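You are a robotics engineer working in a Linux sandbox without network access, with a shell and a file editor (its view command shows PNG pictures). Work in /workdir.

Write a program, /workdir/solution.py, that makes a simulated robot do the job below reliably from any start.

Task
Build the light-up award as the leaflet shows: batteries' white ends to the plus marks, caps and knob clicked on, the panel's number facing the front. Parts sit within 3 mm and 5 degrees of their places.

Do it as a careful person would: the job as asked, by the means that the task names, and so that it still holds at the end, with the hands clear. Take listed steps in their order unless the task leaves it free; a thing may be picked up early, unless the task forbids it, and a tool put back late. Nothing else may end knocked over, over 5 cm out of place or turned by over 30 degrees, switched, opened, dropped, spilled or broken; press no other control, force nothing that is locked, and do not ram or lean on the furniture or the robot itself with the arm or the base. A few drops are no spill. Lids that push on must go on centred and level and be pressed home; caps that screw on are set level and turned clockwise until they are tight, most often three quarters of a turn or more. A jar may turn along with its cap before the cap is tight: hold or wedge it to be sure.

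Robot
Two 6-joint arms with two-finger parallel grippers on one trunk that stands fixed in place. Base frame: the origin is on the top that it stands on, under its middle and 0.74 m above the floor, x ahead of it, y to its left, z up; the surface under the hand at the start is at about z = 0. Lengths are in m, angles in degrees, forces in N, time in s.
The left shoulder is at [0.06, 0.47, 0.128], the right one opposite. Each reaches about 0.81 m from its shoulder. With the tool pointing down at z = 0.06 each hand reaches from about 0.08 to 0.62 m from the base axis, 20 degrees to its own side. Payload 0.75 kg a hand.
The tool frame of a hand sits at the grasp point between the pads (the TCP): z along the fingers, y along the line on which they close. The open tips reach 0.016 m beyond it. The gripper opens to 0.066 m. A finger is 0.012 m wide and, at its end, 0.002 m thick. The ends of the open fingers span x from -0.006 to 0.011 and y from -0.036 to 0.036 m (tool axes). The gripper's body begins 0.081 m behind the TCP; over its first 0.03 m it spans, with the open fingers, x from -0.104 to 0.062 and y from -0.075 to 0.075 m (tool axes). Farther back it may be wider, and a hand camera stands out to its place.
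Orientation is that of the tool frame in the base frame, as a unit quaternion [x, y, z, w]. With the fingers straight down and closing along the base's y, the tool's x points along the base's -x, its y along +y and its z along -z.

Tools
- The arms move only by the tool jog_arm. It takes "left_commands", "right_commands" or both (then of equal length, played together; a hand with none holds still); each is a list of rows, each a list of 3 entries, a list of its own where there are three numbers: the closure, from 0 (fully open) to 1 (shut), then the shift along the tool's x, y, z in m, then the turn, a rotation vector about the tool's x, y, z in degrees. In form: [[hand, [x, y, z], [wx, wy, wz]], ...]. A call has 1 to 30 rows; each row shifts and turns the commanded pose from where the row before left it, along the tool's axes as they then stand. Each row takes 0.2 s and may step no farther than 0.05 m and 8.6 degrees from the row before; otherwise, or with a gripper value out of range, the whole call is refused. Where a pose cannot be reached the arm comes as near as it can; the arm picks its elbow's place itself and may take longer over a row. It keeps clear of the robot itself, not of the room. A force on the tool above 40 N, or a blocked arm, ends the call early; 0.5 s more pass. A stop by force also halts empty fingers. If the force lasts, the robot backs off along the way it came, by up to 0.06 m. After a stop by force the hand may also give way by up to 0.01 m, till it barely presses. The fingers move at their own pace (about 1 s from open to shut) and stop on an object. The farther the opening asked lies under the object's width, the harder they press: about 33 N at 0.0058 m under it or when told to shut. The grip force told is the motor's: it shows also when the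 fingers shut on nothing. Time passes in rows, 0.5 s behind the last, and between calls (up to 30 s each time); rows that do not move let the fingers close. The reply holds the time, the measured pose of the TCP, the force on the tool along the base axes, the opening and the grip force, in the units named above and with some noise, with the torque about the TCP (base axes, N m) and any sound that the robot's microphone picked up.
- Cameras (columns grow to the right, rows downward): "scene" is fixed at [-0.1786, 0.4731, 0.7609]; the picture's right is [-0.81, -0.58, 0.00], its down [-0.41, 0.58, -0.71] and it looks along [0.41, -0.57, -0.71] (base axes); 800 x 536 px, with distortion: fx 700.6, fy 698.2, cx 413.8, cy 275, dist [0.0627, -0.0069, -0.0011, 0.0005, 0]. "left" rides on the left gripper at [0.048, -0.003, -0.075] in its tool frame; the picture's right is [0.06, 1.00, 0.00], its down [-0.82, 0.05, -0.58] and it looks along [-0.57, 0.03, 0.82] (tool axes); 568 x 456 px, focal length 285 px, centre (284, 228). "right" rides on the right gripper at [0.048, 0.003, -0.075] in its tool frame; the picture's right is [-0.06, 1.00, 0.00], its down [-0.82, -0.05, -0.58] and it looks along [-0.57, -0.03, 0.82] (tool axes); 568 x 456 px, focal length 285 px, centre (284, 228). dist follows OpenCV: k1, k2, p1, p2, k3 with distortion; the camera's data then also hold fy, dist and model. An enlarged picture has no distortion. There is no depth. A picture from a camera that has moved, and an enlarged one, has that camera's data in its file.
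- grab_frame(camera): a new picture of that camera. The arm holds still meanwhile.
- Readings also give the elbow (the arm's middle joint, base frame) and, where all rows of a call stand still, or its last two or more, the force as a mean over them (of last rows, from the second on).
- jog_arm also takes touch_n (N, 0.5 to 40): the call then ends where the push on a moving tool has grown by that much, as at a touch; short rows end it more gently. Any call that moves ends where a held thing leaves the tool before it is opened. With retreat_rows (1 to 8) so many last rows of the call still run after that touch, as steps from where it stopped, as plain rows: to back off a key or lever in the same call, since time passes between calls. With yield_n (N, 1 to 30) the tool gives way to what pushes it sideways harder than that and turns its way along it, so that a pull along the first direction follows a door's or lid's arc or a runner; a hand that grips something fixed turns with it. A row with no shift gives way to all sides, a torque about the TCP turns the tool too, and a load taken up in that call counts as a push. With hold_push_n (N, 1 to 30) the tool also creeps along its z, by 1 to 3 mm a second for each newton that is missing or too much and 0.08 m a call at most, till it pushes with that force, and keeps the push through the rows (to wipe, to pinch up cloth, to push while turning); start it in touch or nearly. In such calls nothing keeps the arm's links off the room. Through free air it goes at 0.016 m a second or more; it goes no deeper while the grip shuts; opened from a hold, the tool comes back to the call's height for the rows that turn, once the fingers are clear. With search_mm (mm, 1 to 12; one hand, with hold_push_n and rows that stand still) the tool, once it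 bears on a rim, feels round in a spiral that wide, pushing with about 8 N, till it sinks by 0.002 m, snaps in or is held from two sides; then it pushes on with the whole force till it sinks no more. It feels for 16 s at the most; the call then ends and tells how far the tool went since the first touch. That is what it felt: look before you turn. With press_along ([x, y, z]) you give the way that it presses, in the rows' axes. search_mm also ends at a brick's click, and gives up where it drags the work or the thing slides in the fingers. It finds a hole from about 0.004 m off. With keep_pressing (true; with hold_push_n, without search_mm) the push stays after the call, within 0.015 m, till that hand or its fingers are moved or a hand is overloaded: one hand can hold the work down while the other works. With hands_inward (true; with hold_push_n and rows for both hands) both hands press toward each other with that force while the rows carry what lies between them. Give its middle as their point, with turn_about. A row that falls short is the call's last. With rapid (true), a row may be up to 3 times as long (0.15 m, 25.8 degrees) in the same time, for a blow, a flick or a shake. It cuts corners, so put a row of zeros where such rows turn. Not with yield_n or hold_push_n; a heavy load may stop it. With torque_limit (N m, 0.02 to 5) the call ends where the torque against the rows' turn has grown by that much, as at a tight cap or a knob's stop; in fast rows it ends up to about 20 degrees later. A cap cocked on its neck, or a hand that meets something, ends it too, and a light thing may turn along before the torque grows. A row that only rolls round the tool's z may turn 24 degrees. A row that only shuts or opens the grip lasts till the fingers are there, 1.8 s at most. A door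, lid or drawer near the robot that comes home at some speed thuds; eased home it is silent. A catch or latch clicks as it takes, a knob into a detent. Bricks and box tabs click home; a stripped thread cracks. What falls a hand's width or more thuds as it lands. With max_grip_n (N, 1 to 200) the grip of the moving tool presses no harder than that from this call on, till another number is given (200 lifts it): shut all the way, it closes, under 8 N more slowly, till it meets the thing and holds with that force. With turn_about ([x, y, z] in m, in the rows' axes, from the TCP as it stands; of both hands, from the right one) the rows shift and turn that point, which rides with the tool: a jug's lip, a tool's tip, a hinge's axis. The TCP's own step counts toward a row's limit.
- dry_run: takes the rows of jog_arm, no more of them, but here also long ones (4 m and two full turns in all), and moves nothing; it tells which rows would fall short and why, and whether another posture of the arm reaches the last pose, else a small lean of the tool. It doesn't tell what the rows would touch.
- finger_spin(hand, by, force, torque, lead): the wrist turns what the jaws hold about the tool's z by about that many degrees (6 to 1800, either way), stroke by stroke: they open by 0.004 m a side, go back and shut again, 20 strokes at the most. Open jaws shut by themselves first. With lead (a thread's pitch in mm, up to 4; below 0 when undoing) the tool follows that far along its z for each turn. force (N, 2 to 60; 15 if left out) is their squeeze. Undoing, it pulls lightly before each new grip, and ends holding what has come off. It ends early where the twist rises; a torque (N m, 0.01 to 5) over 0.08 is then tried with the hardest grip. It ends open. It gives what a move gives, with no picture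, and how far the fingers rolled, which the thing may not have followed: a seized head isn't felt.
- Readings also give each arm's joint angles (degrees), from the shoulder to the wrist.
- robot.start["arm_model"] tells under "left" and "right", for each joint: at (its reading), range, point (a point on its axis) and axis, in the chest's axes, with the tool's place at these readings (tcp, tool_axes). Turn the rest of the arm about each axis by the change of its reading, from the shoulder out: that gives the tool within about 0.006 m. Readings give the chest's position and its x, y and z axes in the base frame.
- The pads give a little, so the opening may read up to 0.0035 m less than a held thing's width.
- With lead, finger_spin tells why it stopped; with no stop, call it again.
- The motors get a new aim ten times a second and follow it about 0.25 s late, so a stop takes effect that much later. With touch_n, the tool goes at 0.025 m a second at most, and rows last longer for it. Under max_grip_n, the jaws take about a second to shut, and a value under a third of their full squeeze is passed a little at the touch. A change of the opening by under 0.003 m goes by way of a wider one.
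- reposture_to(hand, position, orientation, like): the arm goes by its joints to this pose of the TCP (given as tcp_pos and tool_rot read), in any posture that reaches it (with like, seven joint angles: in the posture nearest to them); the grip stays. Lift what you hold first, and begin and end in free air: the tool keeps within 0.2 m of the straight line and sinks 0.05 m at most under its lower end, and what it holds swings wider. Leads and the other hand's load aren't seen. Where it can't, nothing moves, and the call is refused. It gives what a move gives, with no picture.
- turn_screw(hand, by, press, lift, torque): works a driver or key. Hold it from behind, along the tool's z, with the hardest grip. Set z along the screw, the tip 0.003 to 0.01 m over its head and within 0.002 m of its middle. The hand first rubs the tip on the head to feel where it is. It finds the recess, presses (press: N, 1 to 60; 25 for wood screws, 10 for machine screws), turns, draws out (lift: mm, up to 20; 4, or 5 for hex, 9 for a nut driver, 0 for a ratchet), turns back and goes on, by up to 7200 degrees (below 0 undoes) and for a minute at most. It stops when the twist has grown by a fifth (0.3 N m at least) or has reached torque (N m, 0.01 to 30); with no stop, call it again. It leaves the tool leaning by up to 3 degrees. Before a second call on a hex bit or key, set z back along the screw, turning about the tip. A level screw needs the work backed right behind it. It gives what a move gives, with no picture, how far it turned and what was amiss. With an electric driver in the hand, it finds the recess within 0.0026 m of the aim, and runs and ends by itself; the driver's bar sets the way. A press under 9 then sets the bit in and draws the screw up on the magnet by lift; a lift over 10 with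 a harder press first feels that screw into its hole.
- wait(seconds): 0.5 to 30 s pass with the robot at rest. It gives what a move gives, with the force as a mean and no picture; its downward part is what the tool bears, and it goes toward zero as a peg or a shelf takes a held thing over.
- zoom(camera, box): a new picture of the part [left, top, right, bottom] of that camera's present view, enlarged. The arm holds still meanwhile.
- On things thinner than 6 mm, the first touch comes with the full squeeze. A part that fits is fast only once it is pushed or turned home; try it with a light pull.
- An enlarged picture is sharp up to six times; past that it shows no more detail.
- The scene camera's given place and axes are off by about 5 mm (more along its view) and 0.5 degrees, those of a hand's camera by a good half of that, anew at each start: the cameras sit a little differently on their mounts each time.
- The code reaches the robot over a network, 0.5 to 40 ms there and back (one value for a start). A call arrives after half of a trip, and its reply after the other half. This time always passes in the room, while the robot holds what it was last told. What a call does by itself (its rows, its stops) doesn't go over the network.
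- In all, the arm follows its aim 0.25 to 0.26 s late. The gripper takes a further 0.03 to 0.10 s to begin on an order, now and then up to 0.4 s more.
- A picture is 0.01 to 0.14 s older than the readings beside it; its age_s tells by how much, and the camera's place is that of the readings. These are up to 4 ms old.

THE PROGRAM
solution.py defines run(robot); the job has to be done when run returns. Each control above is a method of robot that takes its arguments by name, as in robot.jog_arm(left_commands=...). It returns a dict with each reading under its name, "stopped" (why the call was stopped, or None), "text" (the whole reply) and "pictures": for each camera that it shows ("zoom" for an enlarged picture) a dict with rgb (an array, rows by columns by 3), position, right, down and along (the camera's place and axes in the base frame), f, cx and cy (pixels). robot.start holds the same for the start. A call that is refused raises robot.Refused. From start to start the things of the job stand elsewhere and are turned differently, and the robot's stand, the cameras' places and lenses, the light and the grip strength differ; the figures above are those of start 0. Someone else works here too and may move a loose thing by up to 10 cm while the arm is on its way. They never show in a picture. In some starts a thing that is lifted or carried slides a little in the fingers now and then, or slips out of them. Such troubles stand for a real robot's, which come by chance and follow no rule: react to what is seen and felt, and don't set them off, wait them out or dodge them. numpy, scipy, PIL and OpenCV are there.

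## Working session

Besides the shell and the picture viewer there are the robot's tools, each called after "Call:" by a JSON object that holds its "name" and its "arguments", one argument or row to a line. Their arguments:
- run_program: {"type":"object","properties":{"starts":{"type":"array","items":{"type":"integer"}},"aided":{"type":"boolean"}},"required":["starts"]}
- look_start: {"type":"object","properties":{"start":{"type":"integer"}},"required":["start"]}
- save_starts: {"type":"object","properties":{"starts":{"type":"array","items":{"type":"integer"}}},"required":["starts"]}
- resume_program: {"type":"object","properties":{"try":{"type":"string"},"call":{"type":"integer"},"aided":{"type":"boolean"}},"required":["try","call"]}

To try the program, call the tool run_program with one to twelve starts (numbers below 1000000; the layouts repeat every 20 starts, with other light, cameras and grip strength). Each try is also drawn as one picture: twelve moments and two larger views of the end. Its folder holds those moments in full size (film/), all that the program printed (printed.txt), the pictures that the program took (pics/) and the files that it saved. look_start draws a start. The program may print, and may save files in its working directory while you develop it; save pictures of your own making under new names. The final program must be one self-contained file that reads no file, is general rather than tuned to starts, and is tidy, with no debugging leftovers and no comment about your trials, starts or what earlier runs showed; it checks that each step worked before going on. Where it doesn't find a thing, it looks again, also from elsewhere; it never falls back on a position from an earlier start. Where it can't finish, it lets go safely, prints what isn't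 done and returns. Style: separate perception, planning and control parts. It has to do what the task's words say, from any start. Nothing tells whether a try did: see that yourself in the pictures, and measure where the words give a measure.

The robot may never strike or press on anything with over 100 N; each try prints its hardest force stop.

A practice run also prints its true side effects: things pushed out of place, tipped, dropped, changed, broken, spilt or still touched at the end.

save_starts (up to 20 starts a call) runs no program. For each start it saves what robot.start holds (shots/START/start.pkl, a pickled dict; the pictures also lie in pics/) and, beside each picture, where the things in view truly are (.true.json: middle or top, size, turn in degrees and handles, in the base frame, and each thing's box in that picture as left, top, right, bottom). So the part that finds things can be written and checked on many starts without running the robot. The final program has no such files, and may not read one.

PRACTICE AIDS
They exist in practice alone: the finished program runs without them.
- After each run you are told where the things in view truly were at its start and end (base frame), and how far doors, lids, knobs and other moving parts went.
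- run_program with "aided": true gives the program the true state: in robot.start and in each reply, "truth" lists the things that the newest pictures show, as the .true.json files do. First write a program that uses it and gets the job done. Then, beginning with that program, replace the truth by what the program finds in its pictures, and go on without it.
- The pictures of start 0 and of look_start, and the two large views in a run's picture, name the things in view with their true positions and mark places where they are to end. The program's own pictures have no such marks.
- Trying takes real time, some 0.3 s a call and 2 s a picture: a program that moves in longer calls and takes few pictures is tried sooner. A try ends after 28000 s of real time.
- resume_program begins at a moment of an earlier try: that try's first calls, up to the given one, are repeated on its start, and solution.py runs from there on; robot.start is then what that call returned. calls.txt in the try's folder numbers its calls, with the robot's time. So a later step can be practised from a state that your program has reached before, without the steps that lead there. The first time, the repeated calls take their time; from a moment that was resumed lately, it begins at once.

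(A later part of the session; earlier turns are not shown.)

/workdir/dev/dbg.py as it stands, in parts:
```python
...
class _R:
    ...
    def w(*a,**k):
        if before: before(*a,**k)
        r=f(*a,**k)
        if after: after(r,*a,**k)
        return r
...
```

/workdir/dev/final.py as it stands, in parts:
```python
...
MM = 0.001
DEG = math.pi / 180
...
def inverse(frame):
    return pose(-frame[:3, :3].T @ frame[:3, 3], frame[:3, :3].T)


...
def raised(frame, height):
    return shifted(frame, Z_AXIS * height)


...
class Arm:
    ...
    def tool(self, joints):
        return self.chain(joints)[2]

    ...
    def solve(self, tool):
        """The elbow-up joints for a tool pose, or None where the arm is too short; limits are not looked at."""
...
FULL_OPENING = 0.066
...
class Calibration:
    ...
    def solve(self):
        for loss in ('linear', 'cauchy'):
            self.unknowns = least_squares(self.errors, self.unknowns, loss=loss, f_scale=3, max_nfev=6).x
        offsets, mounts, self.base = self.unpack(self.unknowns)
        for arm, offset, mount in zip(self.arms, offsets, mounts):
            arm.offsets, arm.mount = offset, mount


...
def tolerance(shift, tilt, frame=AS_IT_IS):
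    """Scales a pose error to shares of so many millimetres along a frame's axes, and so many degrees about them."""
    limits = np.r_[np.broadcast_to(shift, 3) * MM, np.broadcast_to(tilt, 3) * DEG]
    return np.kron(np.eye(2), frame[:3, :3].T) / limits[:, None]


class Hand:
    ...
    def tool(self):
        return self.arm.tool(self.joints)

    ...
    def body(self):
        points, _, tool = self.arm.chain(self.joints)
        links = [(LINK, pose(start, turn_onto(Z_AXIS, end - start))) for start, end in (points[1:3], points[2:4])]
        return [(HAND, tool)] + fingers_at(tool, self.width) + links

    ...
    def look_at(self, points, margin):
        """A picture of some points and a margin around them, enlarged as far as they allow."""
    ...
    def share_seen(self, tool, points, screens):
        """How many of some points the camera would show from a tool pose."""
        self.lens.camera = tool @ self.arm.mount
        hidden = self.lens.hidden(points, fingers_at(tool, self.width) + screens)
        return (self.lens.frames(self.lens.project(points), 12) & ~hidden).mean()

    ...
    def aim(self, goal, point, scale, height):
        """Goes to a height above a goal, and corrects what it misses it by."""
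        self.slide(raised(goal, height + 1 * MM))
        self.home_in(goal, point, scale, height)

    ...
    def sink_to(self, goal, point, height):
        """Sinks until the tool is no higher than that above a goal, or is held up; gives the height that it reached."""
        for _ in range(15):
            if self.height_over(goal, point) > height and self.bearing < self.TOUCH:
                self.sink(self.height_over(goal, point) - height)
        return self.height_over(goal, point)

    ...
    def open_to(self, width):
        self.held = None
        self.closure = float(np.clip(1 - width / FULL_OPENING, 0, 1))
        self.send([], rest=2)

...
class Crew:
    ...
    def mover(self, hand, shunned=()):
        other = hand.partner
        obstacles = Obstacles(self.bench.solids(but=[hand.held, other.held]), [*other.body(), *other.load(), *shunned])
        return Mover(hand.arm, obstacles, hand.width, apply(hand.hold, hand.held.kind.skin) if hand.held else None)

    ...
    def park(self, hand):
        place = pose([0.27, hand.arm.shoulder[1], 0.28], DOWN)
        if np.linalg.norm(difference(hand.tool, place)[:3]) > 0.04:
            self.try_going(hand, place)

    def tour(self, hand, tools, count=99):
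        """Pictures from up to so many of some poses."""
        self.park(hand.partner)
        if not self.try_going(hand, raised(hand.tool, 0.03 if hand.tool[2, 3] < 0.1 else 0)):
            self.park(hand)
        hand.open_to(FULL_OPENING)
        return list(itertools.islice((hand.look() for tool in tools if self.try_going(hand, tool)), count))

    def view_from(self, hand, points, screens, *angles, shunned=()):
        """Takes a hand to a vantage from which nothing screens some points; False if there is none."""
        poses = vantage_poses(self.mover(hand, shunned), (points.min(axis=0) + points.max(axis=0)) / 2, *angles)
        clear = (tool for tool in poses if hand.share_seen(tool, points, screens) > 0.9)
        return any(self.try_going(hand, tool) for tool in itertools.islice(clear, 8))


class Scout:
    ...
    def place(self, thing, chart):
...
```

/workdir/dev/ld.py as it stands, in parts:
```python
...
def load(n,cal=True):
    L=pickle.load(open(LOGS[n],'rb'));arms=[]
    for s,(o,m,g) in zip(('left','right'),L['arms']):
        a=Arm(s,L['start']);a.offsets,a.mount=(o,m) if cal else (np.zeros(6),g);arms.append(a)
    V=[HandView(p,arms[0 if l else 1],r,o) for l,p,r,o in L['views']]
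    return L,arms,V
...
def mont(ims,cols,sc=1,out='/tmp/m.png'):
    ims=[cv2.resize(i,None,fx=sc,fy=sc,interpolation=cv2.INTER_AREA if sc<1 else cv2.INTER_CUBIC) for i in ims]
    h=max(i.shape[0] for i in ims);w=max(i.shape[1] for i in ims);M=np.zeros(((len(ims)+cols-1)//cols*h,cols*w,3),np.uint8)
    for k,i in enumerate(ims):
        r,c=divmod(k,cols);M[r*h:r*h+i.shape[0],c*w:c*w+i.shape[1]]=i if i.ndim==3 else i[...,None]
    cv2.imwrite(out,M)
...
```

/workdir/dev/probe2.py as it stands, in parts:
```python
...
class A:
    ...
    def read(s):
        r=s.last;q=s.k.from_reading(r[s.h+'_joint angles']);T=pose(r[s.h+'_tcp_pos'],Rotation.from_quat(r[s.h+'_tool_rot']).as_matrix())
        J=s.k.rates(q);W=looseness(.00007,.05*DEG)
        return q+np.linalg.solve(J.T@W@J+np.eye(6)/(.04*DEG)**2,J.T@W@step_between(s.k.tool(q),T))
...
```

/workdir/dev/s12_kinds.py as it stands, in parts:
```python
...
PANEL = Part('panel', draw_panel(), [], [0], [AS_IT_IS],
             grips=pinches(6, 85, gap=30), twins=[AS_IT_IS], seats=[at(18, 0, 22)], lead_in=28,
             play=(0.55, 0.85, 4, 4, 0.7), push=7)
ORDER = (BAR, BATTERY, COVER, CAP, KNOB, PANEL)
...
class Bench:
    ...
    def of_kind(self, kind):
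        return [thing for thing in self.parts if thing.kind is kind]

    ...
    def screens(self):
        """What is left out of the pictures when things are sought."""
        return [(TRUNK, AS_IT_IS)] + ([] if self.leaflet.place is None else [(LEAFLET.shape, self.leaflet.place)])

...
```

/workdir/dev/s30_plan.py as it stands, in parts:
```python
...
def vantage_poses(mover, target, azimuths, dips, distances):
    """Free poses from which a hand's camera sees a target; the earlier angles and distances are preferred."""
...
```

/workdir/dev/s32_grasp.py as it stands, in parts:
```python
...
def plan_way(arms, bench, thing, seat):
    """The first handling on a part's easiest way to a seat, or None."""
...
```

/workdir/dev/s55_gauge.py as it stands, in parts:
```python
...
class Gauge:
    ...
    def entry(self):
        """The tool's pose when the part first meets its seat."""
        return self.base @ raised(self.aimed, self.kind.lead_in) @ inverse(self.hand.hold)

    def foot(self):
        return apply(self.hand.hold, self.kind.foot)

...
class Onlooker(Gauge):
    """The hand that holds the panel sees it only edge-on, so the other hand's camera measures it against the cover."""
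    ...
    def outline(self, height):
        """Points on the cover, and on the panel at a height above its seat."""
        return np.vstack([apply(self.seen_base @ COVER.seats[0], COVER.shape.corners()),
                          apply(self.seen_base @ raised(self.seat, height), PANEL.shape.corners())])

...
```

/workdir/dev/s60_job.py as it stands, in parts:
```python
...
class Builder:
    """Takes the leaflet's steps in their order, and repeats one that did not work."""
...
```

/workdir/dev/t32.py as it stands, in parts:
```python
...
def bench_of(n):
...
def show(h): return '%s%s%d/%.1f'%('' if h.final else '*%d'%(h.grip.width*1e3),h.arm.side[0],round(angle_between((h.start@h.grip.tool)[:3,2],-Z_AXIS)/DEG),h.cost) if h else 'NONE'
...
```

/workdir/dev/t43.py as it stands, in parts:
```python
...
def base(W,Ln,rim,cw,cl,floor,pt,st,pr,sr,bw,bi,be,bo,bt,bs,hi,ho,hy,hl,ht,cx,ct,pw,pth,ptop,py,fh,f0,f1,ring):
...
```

View /tmp/m.png

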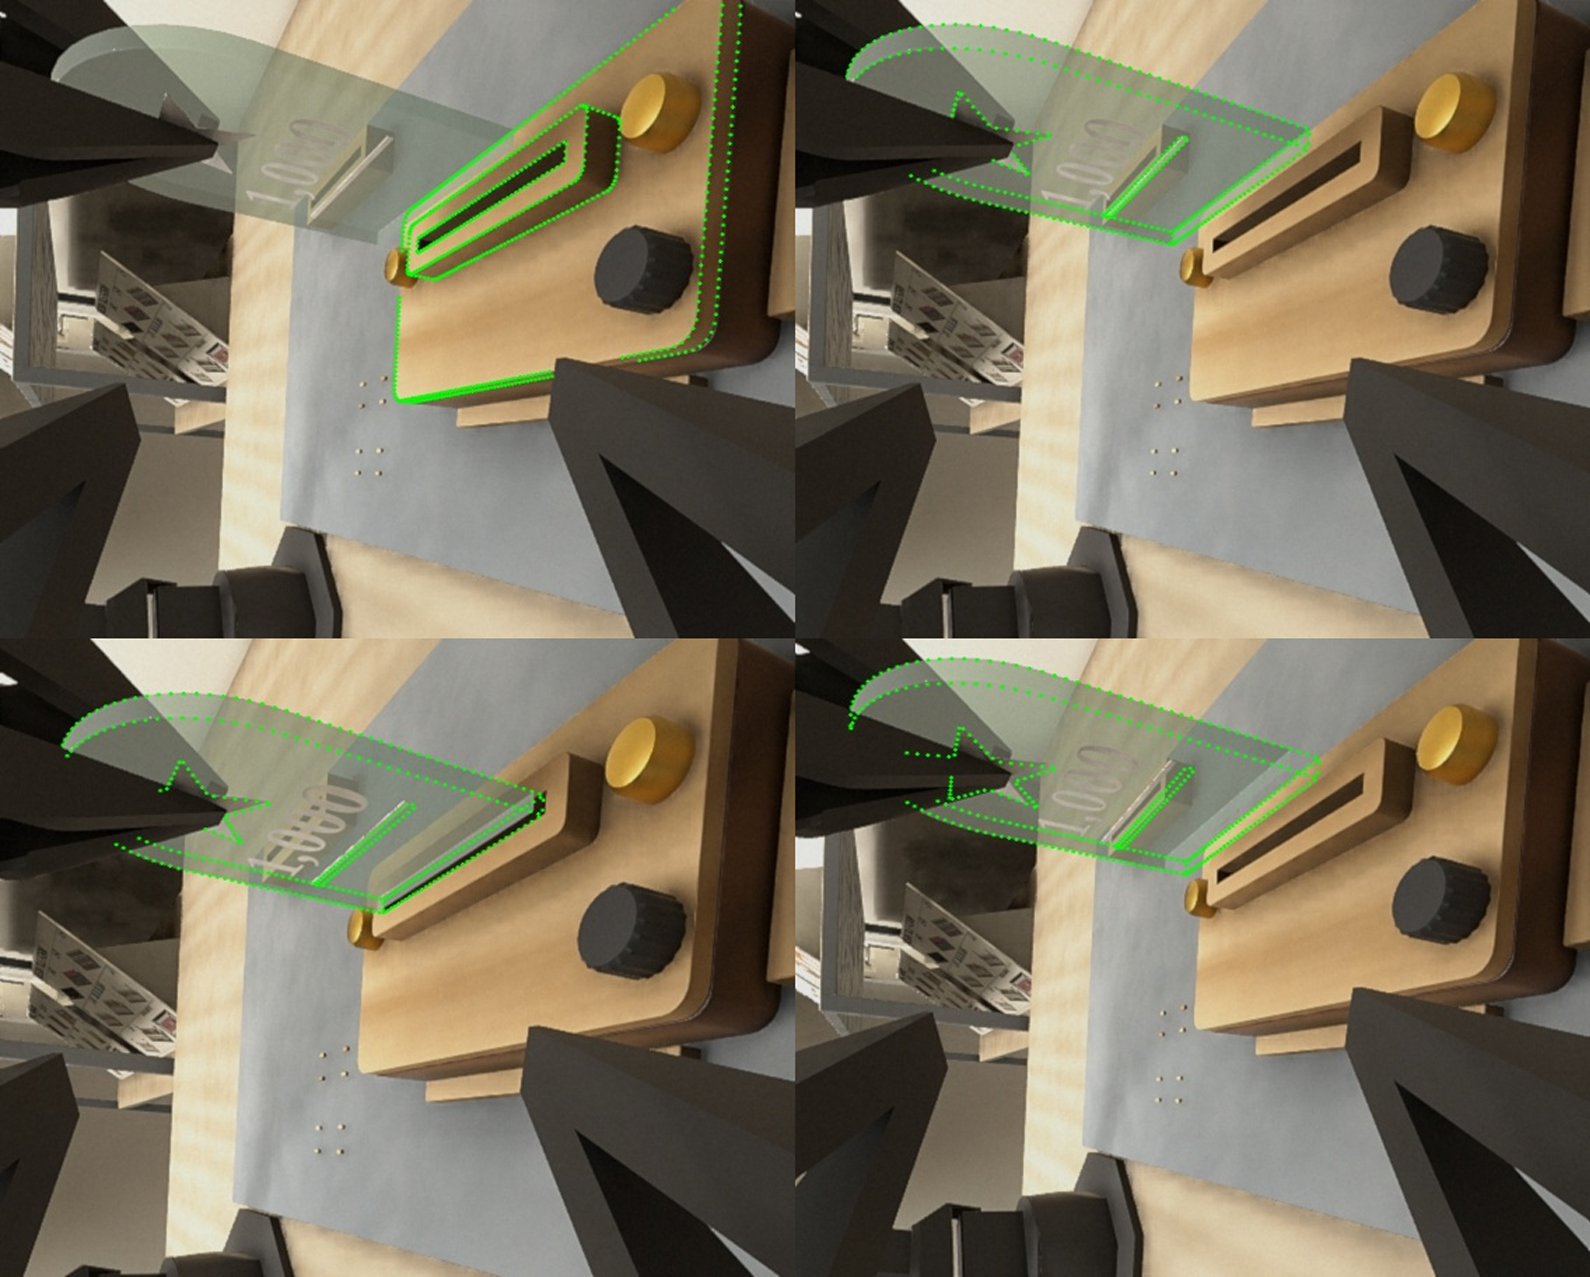

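```bash
cd /workdir/dev; grep -n "TRUNK\|^HAND\|^LINK" s11_parts.py | head; sed -n '/def draw_hand/,/^$/p' s11_parts.py; cat > t71.py <<'E'
__name__='x'
exec(open('/workdir/dev/t32.py').read())
seen=set()
for n in range(20):
    crew,b=bench_of(n);key=tuple(b.base.place[:2,3].round(2))
    if key in seen: continue
    seen.add(key)
    for k in ORDER[:-1]:
        for t,s in zip(b.of_kind(k),k.seats): t.place,t.seat=b.base.place@s,s
    for h in crew.hands: crew.park(h)
    t=b.parts[-1];h=plan_way({a:0 for a in crew.arms},b,t,b.base.place@PANEL.seats[0]);hd=crew.hands[crew.arms.index(h.arm)]
    hd.held,hd.hold,hd.width=t,inverse(h.grip.tool),h.grip.width
    hd.reading=hd.arm.solve(raised(h.goal@h.grip.tool,.053));o=Onlooker(crew,hd,PANEL,PANEL.seats[0]);w=o.watcher
    lowered=[(shape, raised(place,-.053)) for shape, place in hd.body()];pts=o.outline(PANEL.lead_in);m=crew.mover(w,lowered)
    print(n,key,show(h))
    azs=range(-10,141,10);print('    ',' '.join('%3d'%a for a in azs))
    for dip in(12,20,28,36,45,55):
        row=[]
        for az in azs:
            ok='  .'
            for d in(.19,.22,.26,.31,.37):
                if any(w.share_seen(tool,pts,b.screens())>.9 for tool in vantage_poses(m,(pts.min(0)+pts.max(0))/2,[az*DEG],[dip*DEG],[d])): ok='%3d'%(d*100);break
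            row.append(ok)
        print('%3d '%dip,' '.join(row))
E
time python3 t71.py
```

```text
137:TABLE, TRUNK, BOARD_SHAPE, HAND, LINK = draw_table(), draw_trunk(), draw_board(), draw_hand(), draw_link()
def draw_hand():
    """The gripper's body and its two camera housings, in the tool's frame."""
    shape = Shape()
    shape.block(-30, 32, -75, 75, -112, -81)
    shape.block(30, 64, -14, 14, -115, -78)
    shape.block(-115, -55, -24, 24, -145, -88)
    shape.block(-60, 35, -32, 32, -150, -100)
    shape.block(-35, 35, -35, 35, -235, -150)
    return shape

0 (np.float64(0.26), np.float64(0.0)) l0/0.1
     -10   0  10  20  30  40  50  60  70  80  90 100 110 120 130 140
 12    .   .   .  26  22  19  31  26  22  31  26  26  26  31  31   .
 20    .   .   .  26  22  22  26  26  22  26  31  31  31  31  31  31
 28    .   .   .  26  26  26  26  26  26  31  31  31  31  31  31  31
 36    .   .   .  31  26  26  31  26  26  31  31  31  31  31  31  31
 45    .   .   .  31  26  31  31  31  31  31  31  37  37  31  31  31
 55    .   .   .  37  31  31  31  31  37  37  37  37  37  37   .   .
1 (np.float64(0.36), np.float64(-0.1)) l35/3.3
     -10   0  10  20  30  40  50  60  70  80  90 100 110 120 130 140
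 12    .  26  26  26  31  26  31  22  22  22  22  22  26  26  31   .
 20    .  26  26  26  22  26  31  22  22  22  22  22  22  26  31  31
 28    .  26  31  26  26  31  26  22  22  19  22  22  22  22  31  26
 36    .  26  26  26  26  26  26  22  22  22  26  22  22  22  31  26
 45   31  31  26  22  22  26  22  22  22  22  26  26  26  22  22  26
 55   31  31  31  26  26  26  26  26  22  26  26  26  26  22  26  26
8 (np.float64(0.36), np.float64(0.0)) l10/0.6
     -10   0  10  20  30  40  50  60  70  80  90 100 110 120 130 140
 12    .   .   .  26  22  19  31  22  22  22  22  22  22  22  31  26
 20    .   .   .  26  22  22  26  22  22  22  22  22  22  26  31  26
 28    .   .   .  26  22  22  26  22  22  22  22  22  26  26  31  26
 36    .   .  26  26  26  31  26  22  22  26  26  26  26  22  31  26
 45    .   .  31  31  26  26  31  26  26  26  26  26  26  26  31   .
 55    .  37  31  31  26  31  26  31  26  26  26  26  31  26  26   .
9 (np.float64(0.36), np.float64(0.1)) l0/0.1
     -10   0  10  20  30  40  50  60  70  80  90 100 110 120 130 140
 12    .   .   .   .  22  19  26  22  22  22  22  22  26  26  31   .
 20    .   .   .   .  22  22  26  22  22  22  22  22  26  26  31   .
 28    .   .   .   .  22  22  31  26  22  26  26  26  26  26  31   .
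 36    .   .   .   .  26  31  31  26  26  26  26  26  26  26  31   .
 45    .   .   .  31  31  26  31  31  26  26  26  31  31  31   .   .
 55    .   .   .  37  31  31  31  31  31  31  31  31  31  31   .   .
12 (np.float64(0.31), np.float64(0.1)) l0/0.1
     -10   0  10  20  30  40  50  60  70  80  90 100 110 120 130 140
 12    .   .   .   .  37  19  26  31  22  31  26  26  26  31  31   .
 20    .   .   .   .  22  22  26  31  22  26  31  31  31  31  31   .
 28    .   .   .   .  26  26  26  31  31  31  31  31  31  31  31  31
 36    .   .   .   .   .  26  31  31  31  31  31  31  31  31  37   .
 45    .   .   .   .  31  31  31  31  31  31  31  37  37  37  37   .
 55    .   .   .   .  37  31  31  31  37  37  37  37  37   .   .   .
16 (np.float64(0.31), np.float64(-0.1)) l28/2.1
     -10   0  10  20  30  40  50  60  70  80  90 100 110 120 130 140
 12    .  26  26  26  31  26   .  31  22  26  22  22  22  22  31  31
 20    .  26  26  26  22  31  31  22  22  22  22  22  22  26  31  26
 28    .  26  31  26  26  26  26  22  22  22  22  22  22  22  22  26
 36    .  26  26  26  22  26  26  22  22  22  26  22  22  22  22  26
 45    .  31  31  26  26  26  26  26  22  22  26  26  26  22  22  26
 55   31  31  31  26  26  26  26  26  26  26  26  26  26  26  26  26
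real	0m13.102s
user	0m13.123s
sys	0m0.104s
```

```bash
cd /workdir/dev; cat mk.sh; cat s25_cal.py | sed -n 1,40p; cat > e5.py <<'E'
_V=[]
def _tour(g,tag):
    w=g.watcher;w.open_to(FULL_OPENING)
    lowered=[(shape, raised(place,-.03)) for shape, place in g.hand.body()]
    for az in ((30,45,62,75,88,100,115) if tag=='above' else (115,100,88,75,62,45,30)):
        if g.crew.view_from(w,g.outline(g.kind.lead_in),g.bench.screens(),np.array([az,az+5])*DEG,g.DIPS,g.DISTANCES,shunned=lowered):
            h=(inverse(g.base)@g.hand.tool@g.hand.hold)[2,3]-g.seat[2,3]
            v=w.look_at(g.outline(h),.02)
            _V.append(dict(tag=tag,az=az,rgb=cv2.imencode('.png',v.rgb)[1],camera=v.camera,focal=v.focal,centre=v.centre,wtool=v.tool,opening=v.opening,tool=g.hand.tool,hold=g.hand.hold,base=g.base,width=g.hand.width,joints=g.hand.joints,body=[p for _,p in g.hand.body()]))
    pickle.dump(_V,open('tour.pkl','wb'))
def _approach(b,hand,gauge,aside):
    _tour(gauge,'above')
    hand.aim(gauge.entry(), gauge.foot(), tolerance((1.5, 1.5, 4), 1), 10 * MM)
    hand.sink_to(gauge.entry(), gauge.foot(), 7 * MM)
    _tour(gauge,'near')
    raise ValueError('done')
Builder.approach=_approach
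E
ls ../runs/026_start153/snap* ../runs/025_start151/snap* ../runs/025_start149/snap* ../runs/025_start142/snap*; grep -h 'INSTALL panel' ../runs/025_start1{42,49,51}/log.txt; ./mk.sh snap=026_start153/snap_349.pkl e5.py
```

```text
#!/bin/bash
# ./mk.sh [final] | ./mk.sh [snap=path] [extra.py ...]
cd /workdir/dev
cat s[0-9][0-9]_*.py > final.py
if [ "$1" = final ]; then cp final.py ../solution.py; else
  cat final.py dbg.py > ../solution.py
  for a in "$@"; do
    case $a in snap=*) echo "_SNAP='$(base64 -w0 /workdir/runs/${a#snap=})'" >> ../solution.py;; *) cat $a >> ../solution.py;; esac
  done
fi
cd .. && python -c "import solution" && wc -l dev/final.py; rm -rf __pycache__ log.txt


# ======================================================================================================================
# Perception: calibrating the arms on the base
# ======================================================================================================================

class HandView(View):
    """A picture of a hand's camera, with the joint readings from which its pose follows."""

    def __init__(self, picture, arm, reading, opening):
        super().__init__(picture['rgb'], None, picture['f'], np.array([picture['cx'], picture['cy']]) - PIXEL_MIDDLE,
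                         source=arm.side)
        self.arm, self.reading, self.opening = arm, reading, opening
        self.repose()

    def repose(self):
        self.tool = self.arm.tool(self.reading + self.arm.offsets)
        self.camera = self.tool @ self.arm.mount
        self.riders, self.valid = [], np.ones_like(self.valid)
        self.add_riders(fingers_at(inverse(self.arm.mount), self.opening))


def whitener(information, shift, tilt):
    """Scales a pose error to standard deviations, given a fit's information and a floor of doubt."""
    return np.linalg.cholesky(np.linalg.inv(np.linalg.inv(information) + np.linalg.inv(looseness(shift, tilt)))).T


def sight_fingers(views):
    """The camera's pose on the tool as the open fingers show it, and the whitener of its error."""
    both = Shape()
    both.edges = np.vstack([finger.edges + np.r_[place[:3, 3], np.zeros(11)]
                            for finger, place in fingers_at(np.eye(4), views[0].opening)])
    mount = views[0].arm.mount
    plain = [View(view.rgb, mount, view.focal, view.centre) for view in views]
    starts = [pose(np.array([x, y, 0]) * MM) for x in (-4, 0, 4) for y in (-4, 0, 4)]
    trust = looseness(4 * MM, 0.4 * DEG)
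    best = max((fit_shape(plain[::2], both, start, np.eye(4), trust, reaches=(12, 8, 6, 4, 3)) for start in starts),
               key=lambda fit: fit.support)
    fit = fit_shape(plain, both, best.place, np.eye(4), trust, reaches=(3, 2, 2))
    return inverse(fit.place) @ mount, whitener(fit.information, 0.4 * MM, 0.3 * DEG)
../runs/025_start142/snap_125.pkl
../runs/025_start142/snap_167.pkl
../runs/025_start142/snap_204.pkl
../runs/025_start142/snap_250.pkl
../runs/025_start142/snap_287.pkl
../runs/025_start142/snap_320.pkl
../runs/025_start142/snap_355.pkl
../runs/025_start142/snap_82.pkl
../runs/025_start149/snap_115.pkl
../runs/025_start149/snap_151.pkl
../runs/025_start149/snap_187.pkl
../runs/025_start149/snap_213.pkl
../runs/025_start149/snap_261.pkl
../runs/025_start149/snap_315.pkl
../runs/025_start149/snap_364.pkl
../runs/025_start149/snap_404.pkl
../runs/025_start149/snap_465.pkl
../runs/025_start149/snap_80.pkl
../runs/025_start151/snap_117.pkl
../runs/025_start151/snap_155.pkl
../runs/025_start151/snap_191.pkl
../runs/025_start151/snap_237.pkl
../runs/025_start151/snap_276.pkl
../runs/025_start151/snap_310.pkl
../runs/025_start151/snap_344.pkl
../runs/025_start151/snap_390.pkl
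../runs/025_start151/snap_82.pkl
../runs/026_start153/snap_113.pkl
../runs/026_start153/snap_146.pkl
../runs/026_start153/snap_178.pkl
../runs/026_start153/snap_233.pkl
../runs/026_start153/snap_272.pkl
../runs/026_start153/snap_306.pkl
../runs/026_start153/snap_349.pkl
../runs/026_start153/snap_542.pkl
../runs/026_start153/snap_683.pkl
../runs/026_start153/snap_80.pkl
../runs/026_start153/snap_859.pkl
[355] INSTALL panel [18.  0. 22.] cpu 33
[404] INSTALL panel [18.  0. 22.] cpu 35
[465] INSTALL panel [18.  0. 22.] cpu 37
[344] INSTALL panel [18.  0. 22.] cpu 34
[390] INSTALL panel [18.  0. 22.] cpu 36
2301 dev/final.py
```

Call:
{"name": "resume_program", "arguments": {
  "try": "026_start153",
  "call": 349
}}

```text
start 153: the program ran to its end; ended at 699 s after 54 calls; force stops 0; side effects: ls panel is still touched; picture: runs/027_start153/film.png
truly, at the start (base frame, m): led bar middle [0.311, 0.394, 0.023], turned -130.0 degrees; slotted cover middle [0.335, -0.15, 0.033], turned -79.0 degrees; engraved panel middle [0.442, 0.35, 0.082], turned -90.0 degrees; teal battery middle [0.345, 0.273, 0.022], turned 72.0 degrees; teal battery middle [0.168, 0.201, 0.022], turned -139.0 degrees; dome cap middle [0.228, -0.065, 0.022], turned -124.0 degrees; dome cap middle [0.242, -0.14, 0.022], turned -90.0 degrees; dimmer knob middle [0.228, -0.219, 0.023], turned -148.0 degrees; light base middle [0.307, 0.1, 0.038], turned -90.0 degrees; light kit board middle [0.327, 0.1, 0.019], turned -90.0 degrees
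truly, at the end (base frame, m): led bar middle [0.327, 0.1, 0.029], turned -90.0 degrees; slotted cover middle [0.309, 0.101, 0.054], turned -90.0 degrees; engraved panel middle [0.326, 0.102, 0.136], turned -90.0 degrees; teal battery middle [0.29, 0.128, 0.032], turned -90.0 degrees; dome cap middle [0.326, 0.182, 0.058], turned 31.0 degrees; dome cap middle [0.326, 0.02, 0.058], turned 120.0 degrees; dimmer knob middle [0.28, 0.02, 0.06], turned -17.0 degrees; light base middle [0.308, 0.101, 0.038], turned -90.0 degrees; light kit board middle [0.327, 0.1, 0.019], turned -90.0 degrees; light-up award leaflet middle [0.63, 0.017, 0.133], turned -91.0 degrees
2, in advance
    self.insert(hand, thing, gauge)
    ~~~~~~~~~~~^^^^^^^^^^^^^^^^^^^^
  File "solution.py", line 2207, in insert
    if self.approach(hand, gauge, rot_z(heading(hand.tool[:3, 0]))[:, :2] @ dither * MM):
       ~~~~~~~~~~~~~^^^^^^^^^^^^^^^^^^^^^^^^^^^^^^^^^^^^^^^^^^^^^^^^^^^^^^^^^^^^^^^^^^^^
  File "solution.py", line 2408, in _approach
    raise ValueError('done')
ValueError: done
```

```bash
cd /workdir/dev; ./mk.sh snap=025_start151/snap_344.pkl e5.py
```

```text
2301 dev/final.py
```

Call:
{"name": "resume_program", "arguments": {
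  "try": "025_start151",
  "call": 344
}}

```text
start 151: the program ran to its end; ended at 650 s after 54 calls; force stops 0; side effects: ls panel is still touched; picture: runs/028_start151/film.png
truly, at the start (base frame, m): led bar middle [0.234, 0.174, 0.023], turned -46.0 degrees; slotted cover middle [0.379, -0.443, 0.031], turned 84.0 degrees; engraved panel middle [0.492, 0.15, 0.082], turned -90.0 degrees; teal battery middle [0.517, -0.048, 0.022], turned -40.0 degrees; teal battery middle [0.489, 0.02, 0.022], turned 5.0 degrees; dome cap middle [0.273, -0.202, 0.022], turned -74.0 degrees; dome cap middle [0.284, -0.249, 0.022], turned -62.0 degrees; dimmer knob middle [0.284, -0.365, 0.023], turned 70.0 degrees; light base middle [0.357, -0.1, 0.038], turned -90.0 degrees; light kit board middle [0.377, -0.1, 0.019], turned -90.0 degrees; light-up award leaflet middle [0.667, -0.054, 0.133], turned -87.0 degrees
truly, at the end (base frame, m): led bar middle [0.376, -0.1, 0.029], turned 90.0 degrees; slotted cover middle [0.359, -0.099, 0.054], turned -90.0 degrees; engraved panel middle [0.375, -0.1, 0.134], turned -90.0 degrees; teal battery middle [0.34, -0.072, 0.032], turned -90.0 degrees; dome cap middle [0.376, -0.018, 0.058], turned 148.0 degrees; dome cap middle [0.376, -0.18, 0.058], turned -29.0 degrees; dimmer knob middle [0.33, -0.18, 0.06], turned 95.0 degrees; light base middle [0.358, -0.099, 0.038], turned -90.0 degrees; light kit board middle [0.377, -0.1, 0.019], turned -90.0 degrees; light-up award leaflet middle [0.667, -0.054, 0.133], turned -87.0 degrees
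2, in advance
    self.insert(hand, thing, gauge)
    ~~~~~~~~~~~^^^^^^^^^^^^^^^^^^^^
  File "solution.py", line 2207, in insert
    if self.approach(hand, gauge, rot_z(heading(hand.tool[:3, 0]))[:, :2] @ dither * MM):
       ~~~~~~~~~~~~~^^^^^^^^^^^^^^^^^^^^^^^^^^^^^^^^^^^^^^^^^^^^^^^^^^^^^^^^^^^^^^^^^^^^
  File "solution.py", line 2408, in _approach
    raise ValueError('done')
ValueError: done
```

```bash
cd /workdir/dev; ./mk.sh snap=025_start142/snap_355.pkl e5.py
```

```text
2301 dev/final.py
```

Call:
{"name": "resume_program", "arguments": {
  "try": "025_start142",
  "call": 355
}}

```text
start 142: the program ran to its end; ended at 682 s after 53 calls; force stops 0; side effects: ls panel is still touched; picture: runs/029_start142/film.png
truly, at the start (base frame, m): led bar middle [0.298, 0.159, 0.023], turned -42.0 degrees; slotted cover middle [0.329, -0.319, 0.033], turned -147.0 degrees; engraved panel middle [0.392, 0.25, 0.082], turned -90.0 degrees; teal battery middle [0.405, 0.126, 0.022], turned 28.0 degrees; teal battery middle [0.145, -0.113, 0.022], turned 164.0 degrees; dome cap middle [0.192, -0.18, 0.022], turned -90.0 degrees; dome cap middle [0.191, -0.256, 0.022], turned 91.0 degrees; dimmer knob middle [0.192, -0.31, 0.023], turned -90.0 degrees; light base middle [0.257, 0.0, 0.038], turned -90.0 degrees; light kit board middle [0.277, 0.0, 0.019], turned -90.0 degrees; light-up award leaflet middle [0.558, 0.019, 0.133], turned -91.0 degrees
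truly, at the end (base frame, m): led bar middle [0.275, -0.001, 0.029], turned -90.0 degrees; slotted cover middle [0.257, 0.0, 0.054], turned -90.0 degrees; engraved panel middle [0.274, -0.001, 0.136], turned -90.0 degrees; teal battery middle [0.238, -0.028, 0.032], turned -90.0 degrees; dome cap middle [0.275, 0.08, 0.058], turned 161.0 degrees; dome cap middle [0.275, -0.082, 0.058], turned 135.0 degrees; dimmer knob middle [0.229, -0.082, 0.06], turned -78.0 degrees; light base middle [0.257, -0.001, 0.038], turned -90.0 degrees; light kit board middle [0.277, 0.0, 0.019], turned -90.0 degrees; light-up award leaflet middle [0.558, 0.019, 0.133], turned -91.0 degrees
2, in advance
    self.insert(hand, thing, gauge)
    ~~~~~~~~~~~^^^^^^^^^^^^^^^^^^^^
  File "solution.py", line 2207, in insert
    if self.approach(hand, gauge, rot_z(heading(hand.tool[:3, 0]))[:, :2] @ dither * MM):
       ~~~~~~~~~~~~~^^^^^^^^^^^^^^^^^^^^^^^^^^^^^^^^^^^^^^^^^^^^^^^^^^^^^^^^^^^^^^^^^^^^
  File "solution.py", line 2408, in _approach
    raise ValueError('done')
ValueError: done
```

```bash
cd /workdir/dev; ./mk.sh snap=025_start149/snap_404.pkl e5.py
```

```text
2301 dev/final.py
```

Call:
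{"name": "resume_program", "arguments": {
  "try": "025_start149",
  "call": 404
}}

```text
start 149: the program ran to its end; ended at 718 s after 50 calls; force stops 0; side effects: ls panel is still touched; picture: runs/030_start149/film.png
truly, at the start (base frame, m): led bar middle [0.427, 0.41, 0.023], turned 48.0 degrees; slotted cover middle [0.451, -0.119, 0.034], turned 94.0 degrees; engraved panel middle [0.492, 0.35, 0.082], turned -90.0 degrees; teal battery middle [0.22, 0.246, 0.022], turned -14.0 degrees; teal battery middle [0.155, 0.274, 0.007], turned -73.0 degrees; dome cap middle [0.285, -0.034, 0.022], turned -119.0 degrees; dome cap middle [0.304, -0.085, 0.022], turned 82.0 degrees; dimmer knob middle [0.304, -0.22, 0.023], turned 149.0 degrees
truly, at the end (base frame, m): led bar middle [0.376, 0.101, 0.029], turned -90.0 degrees; slotted cover middle [0.358, 0.102, 0.054], turned -90.0 degrees; engraved panel middle [0.375, 0.098, 0.141], turned -90.0 degrees; dome cap middle [0.375, 0.182, 0.058], turned 105.0 degrees; dome cap middle [0.375, 0.02, 0.058], turned -171.0 degrees; dimmer knob middle [0.329, 0.02, 0.06], turned 41.0 degrees; light base middle [0.357, 0.101, 0.038], turned -90.0 degrees; light kit board middle [0.377, 0.1, 0.019], turned -90.0 degrees; light-up award leaflet middle [0.656, 0.094, 0.133], turned -91.0 degrees
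2, in advance
    self.insert(hand, thing, gauge)
    ~~~~~~~~~~~^^^^^^^^^^^^^^^^^^^^
  File "solution.py", line 2207, in insert
    if self.approach(hand, gauge, rot_z(heading(hand.tool[:3, 0]))[:, :2] @ dither * MM):
       ~~~~~~~~~~~~~^^^^^^^^^^^^^^^^^^^^^^^^^^^^^^^^^^^^^^^^^^^^^^^^^^^^^^^^^^^^^^^^^^^^
  File "solution.py", line 2408, in _approach
    raise ValueError('done')
ValueError: done
```

```bash
cd /workdir/dev; ./mk.sh; ls -la ../runs/0{27,28,29,30}*/tour.pkl; cat > /tmp/a.py <<'E'
exec(open('/workdir/dev/ld.py').read())
V=pickle.load(open('/workdir/runs/027_start153/tour.pkl','rb'))
print([(v['tag'],v['az']) for v in V])
mont([cv2.imdecode(v['rgb'],1)[...,::-1] for v in V if v['tag']=='near'][:6],3,0.9)
E
python3 /tmp/a.py
```

```text
2301 dev/final.py
-rw-r--r-- 1 agent agent 4846960 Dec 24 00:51 ../runs/027_start153/tour.pkl
-rw-r--r-- 1 agent agent 5802148 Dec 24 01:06 ../runs/028_start151/tour.pkl
-rw-r--r-- 1 agent agent 5482196 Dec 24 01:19 ../runs/029_start142/tour.pkl
-rw-r--r-- 1 agent agent 4844380 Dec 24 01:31 ../runs/030_start149/tour.pkl
[('above', 30), ('above', 45), ('above', 62), ('above', 75), ('above', 88), ('above', 100), ('above', 115), ('near', 115), ('near', 100), ('near', 88), ('near', 75), ('near', 62), ('near', 45), ('near', 30)]
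```

View /tmp/m.png

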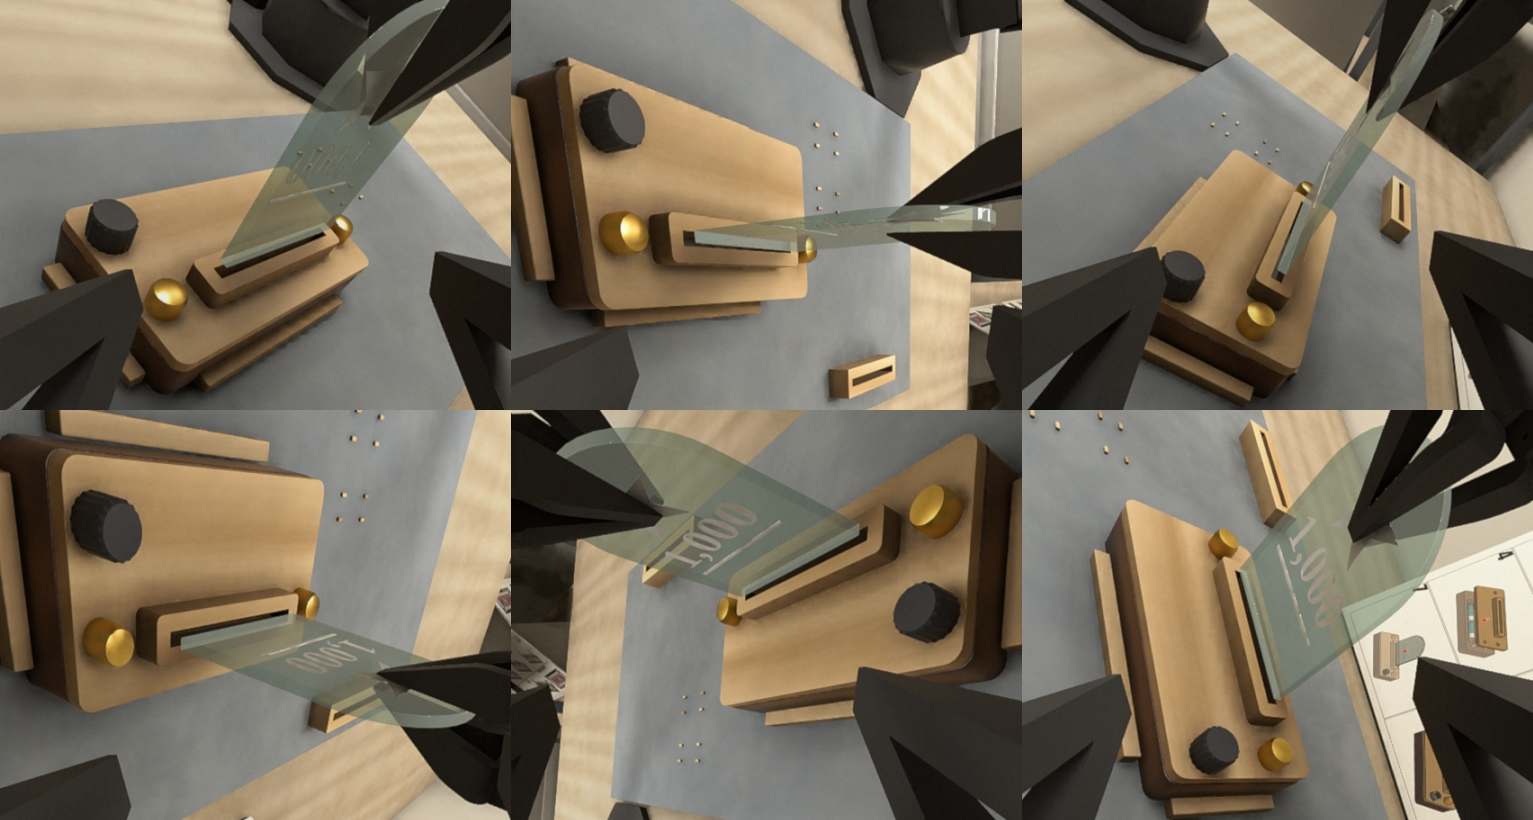

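```bash
cd /workdir/dev; wc -l final.py ../solution.py
```

```text
  2301 final.py
  2391 ../solution.py
  4692 total
```

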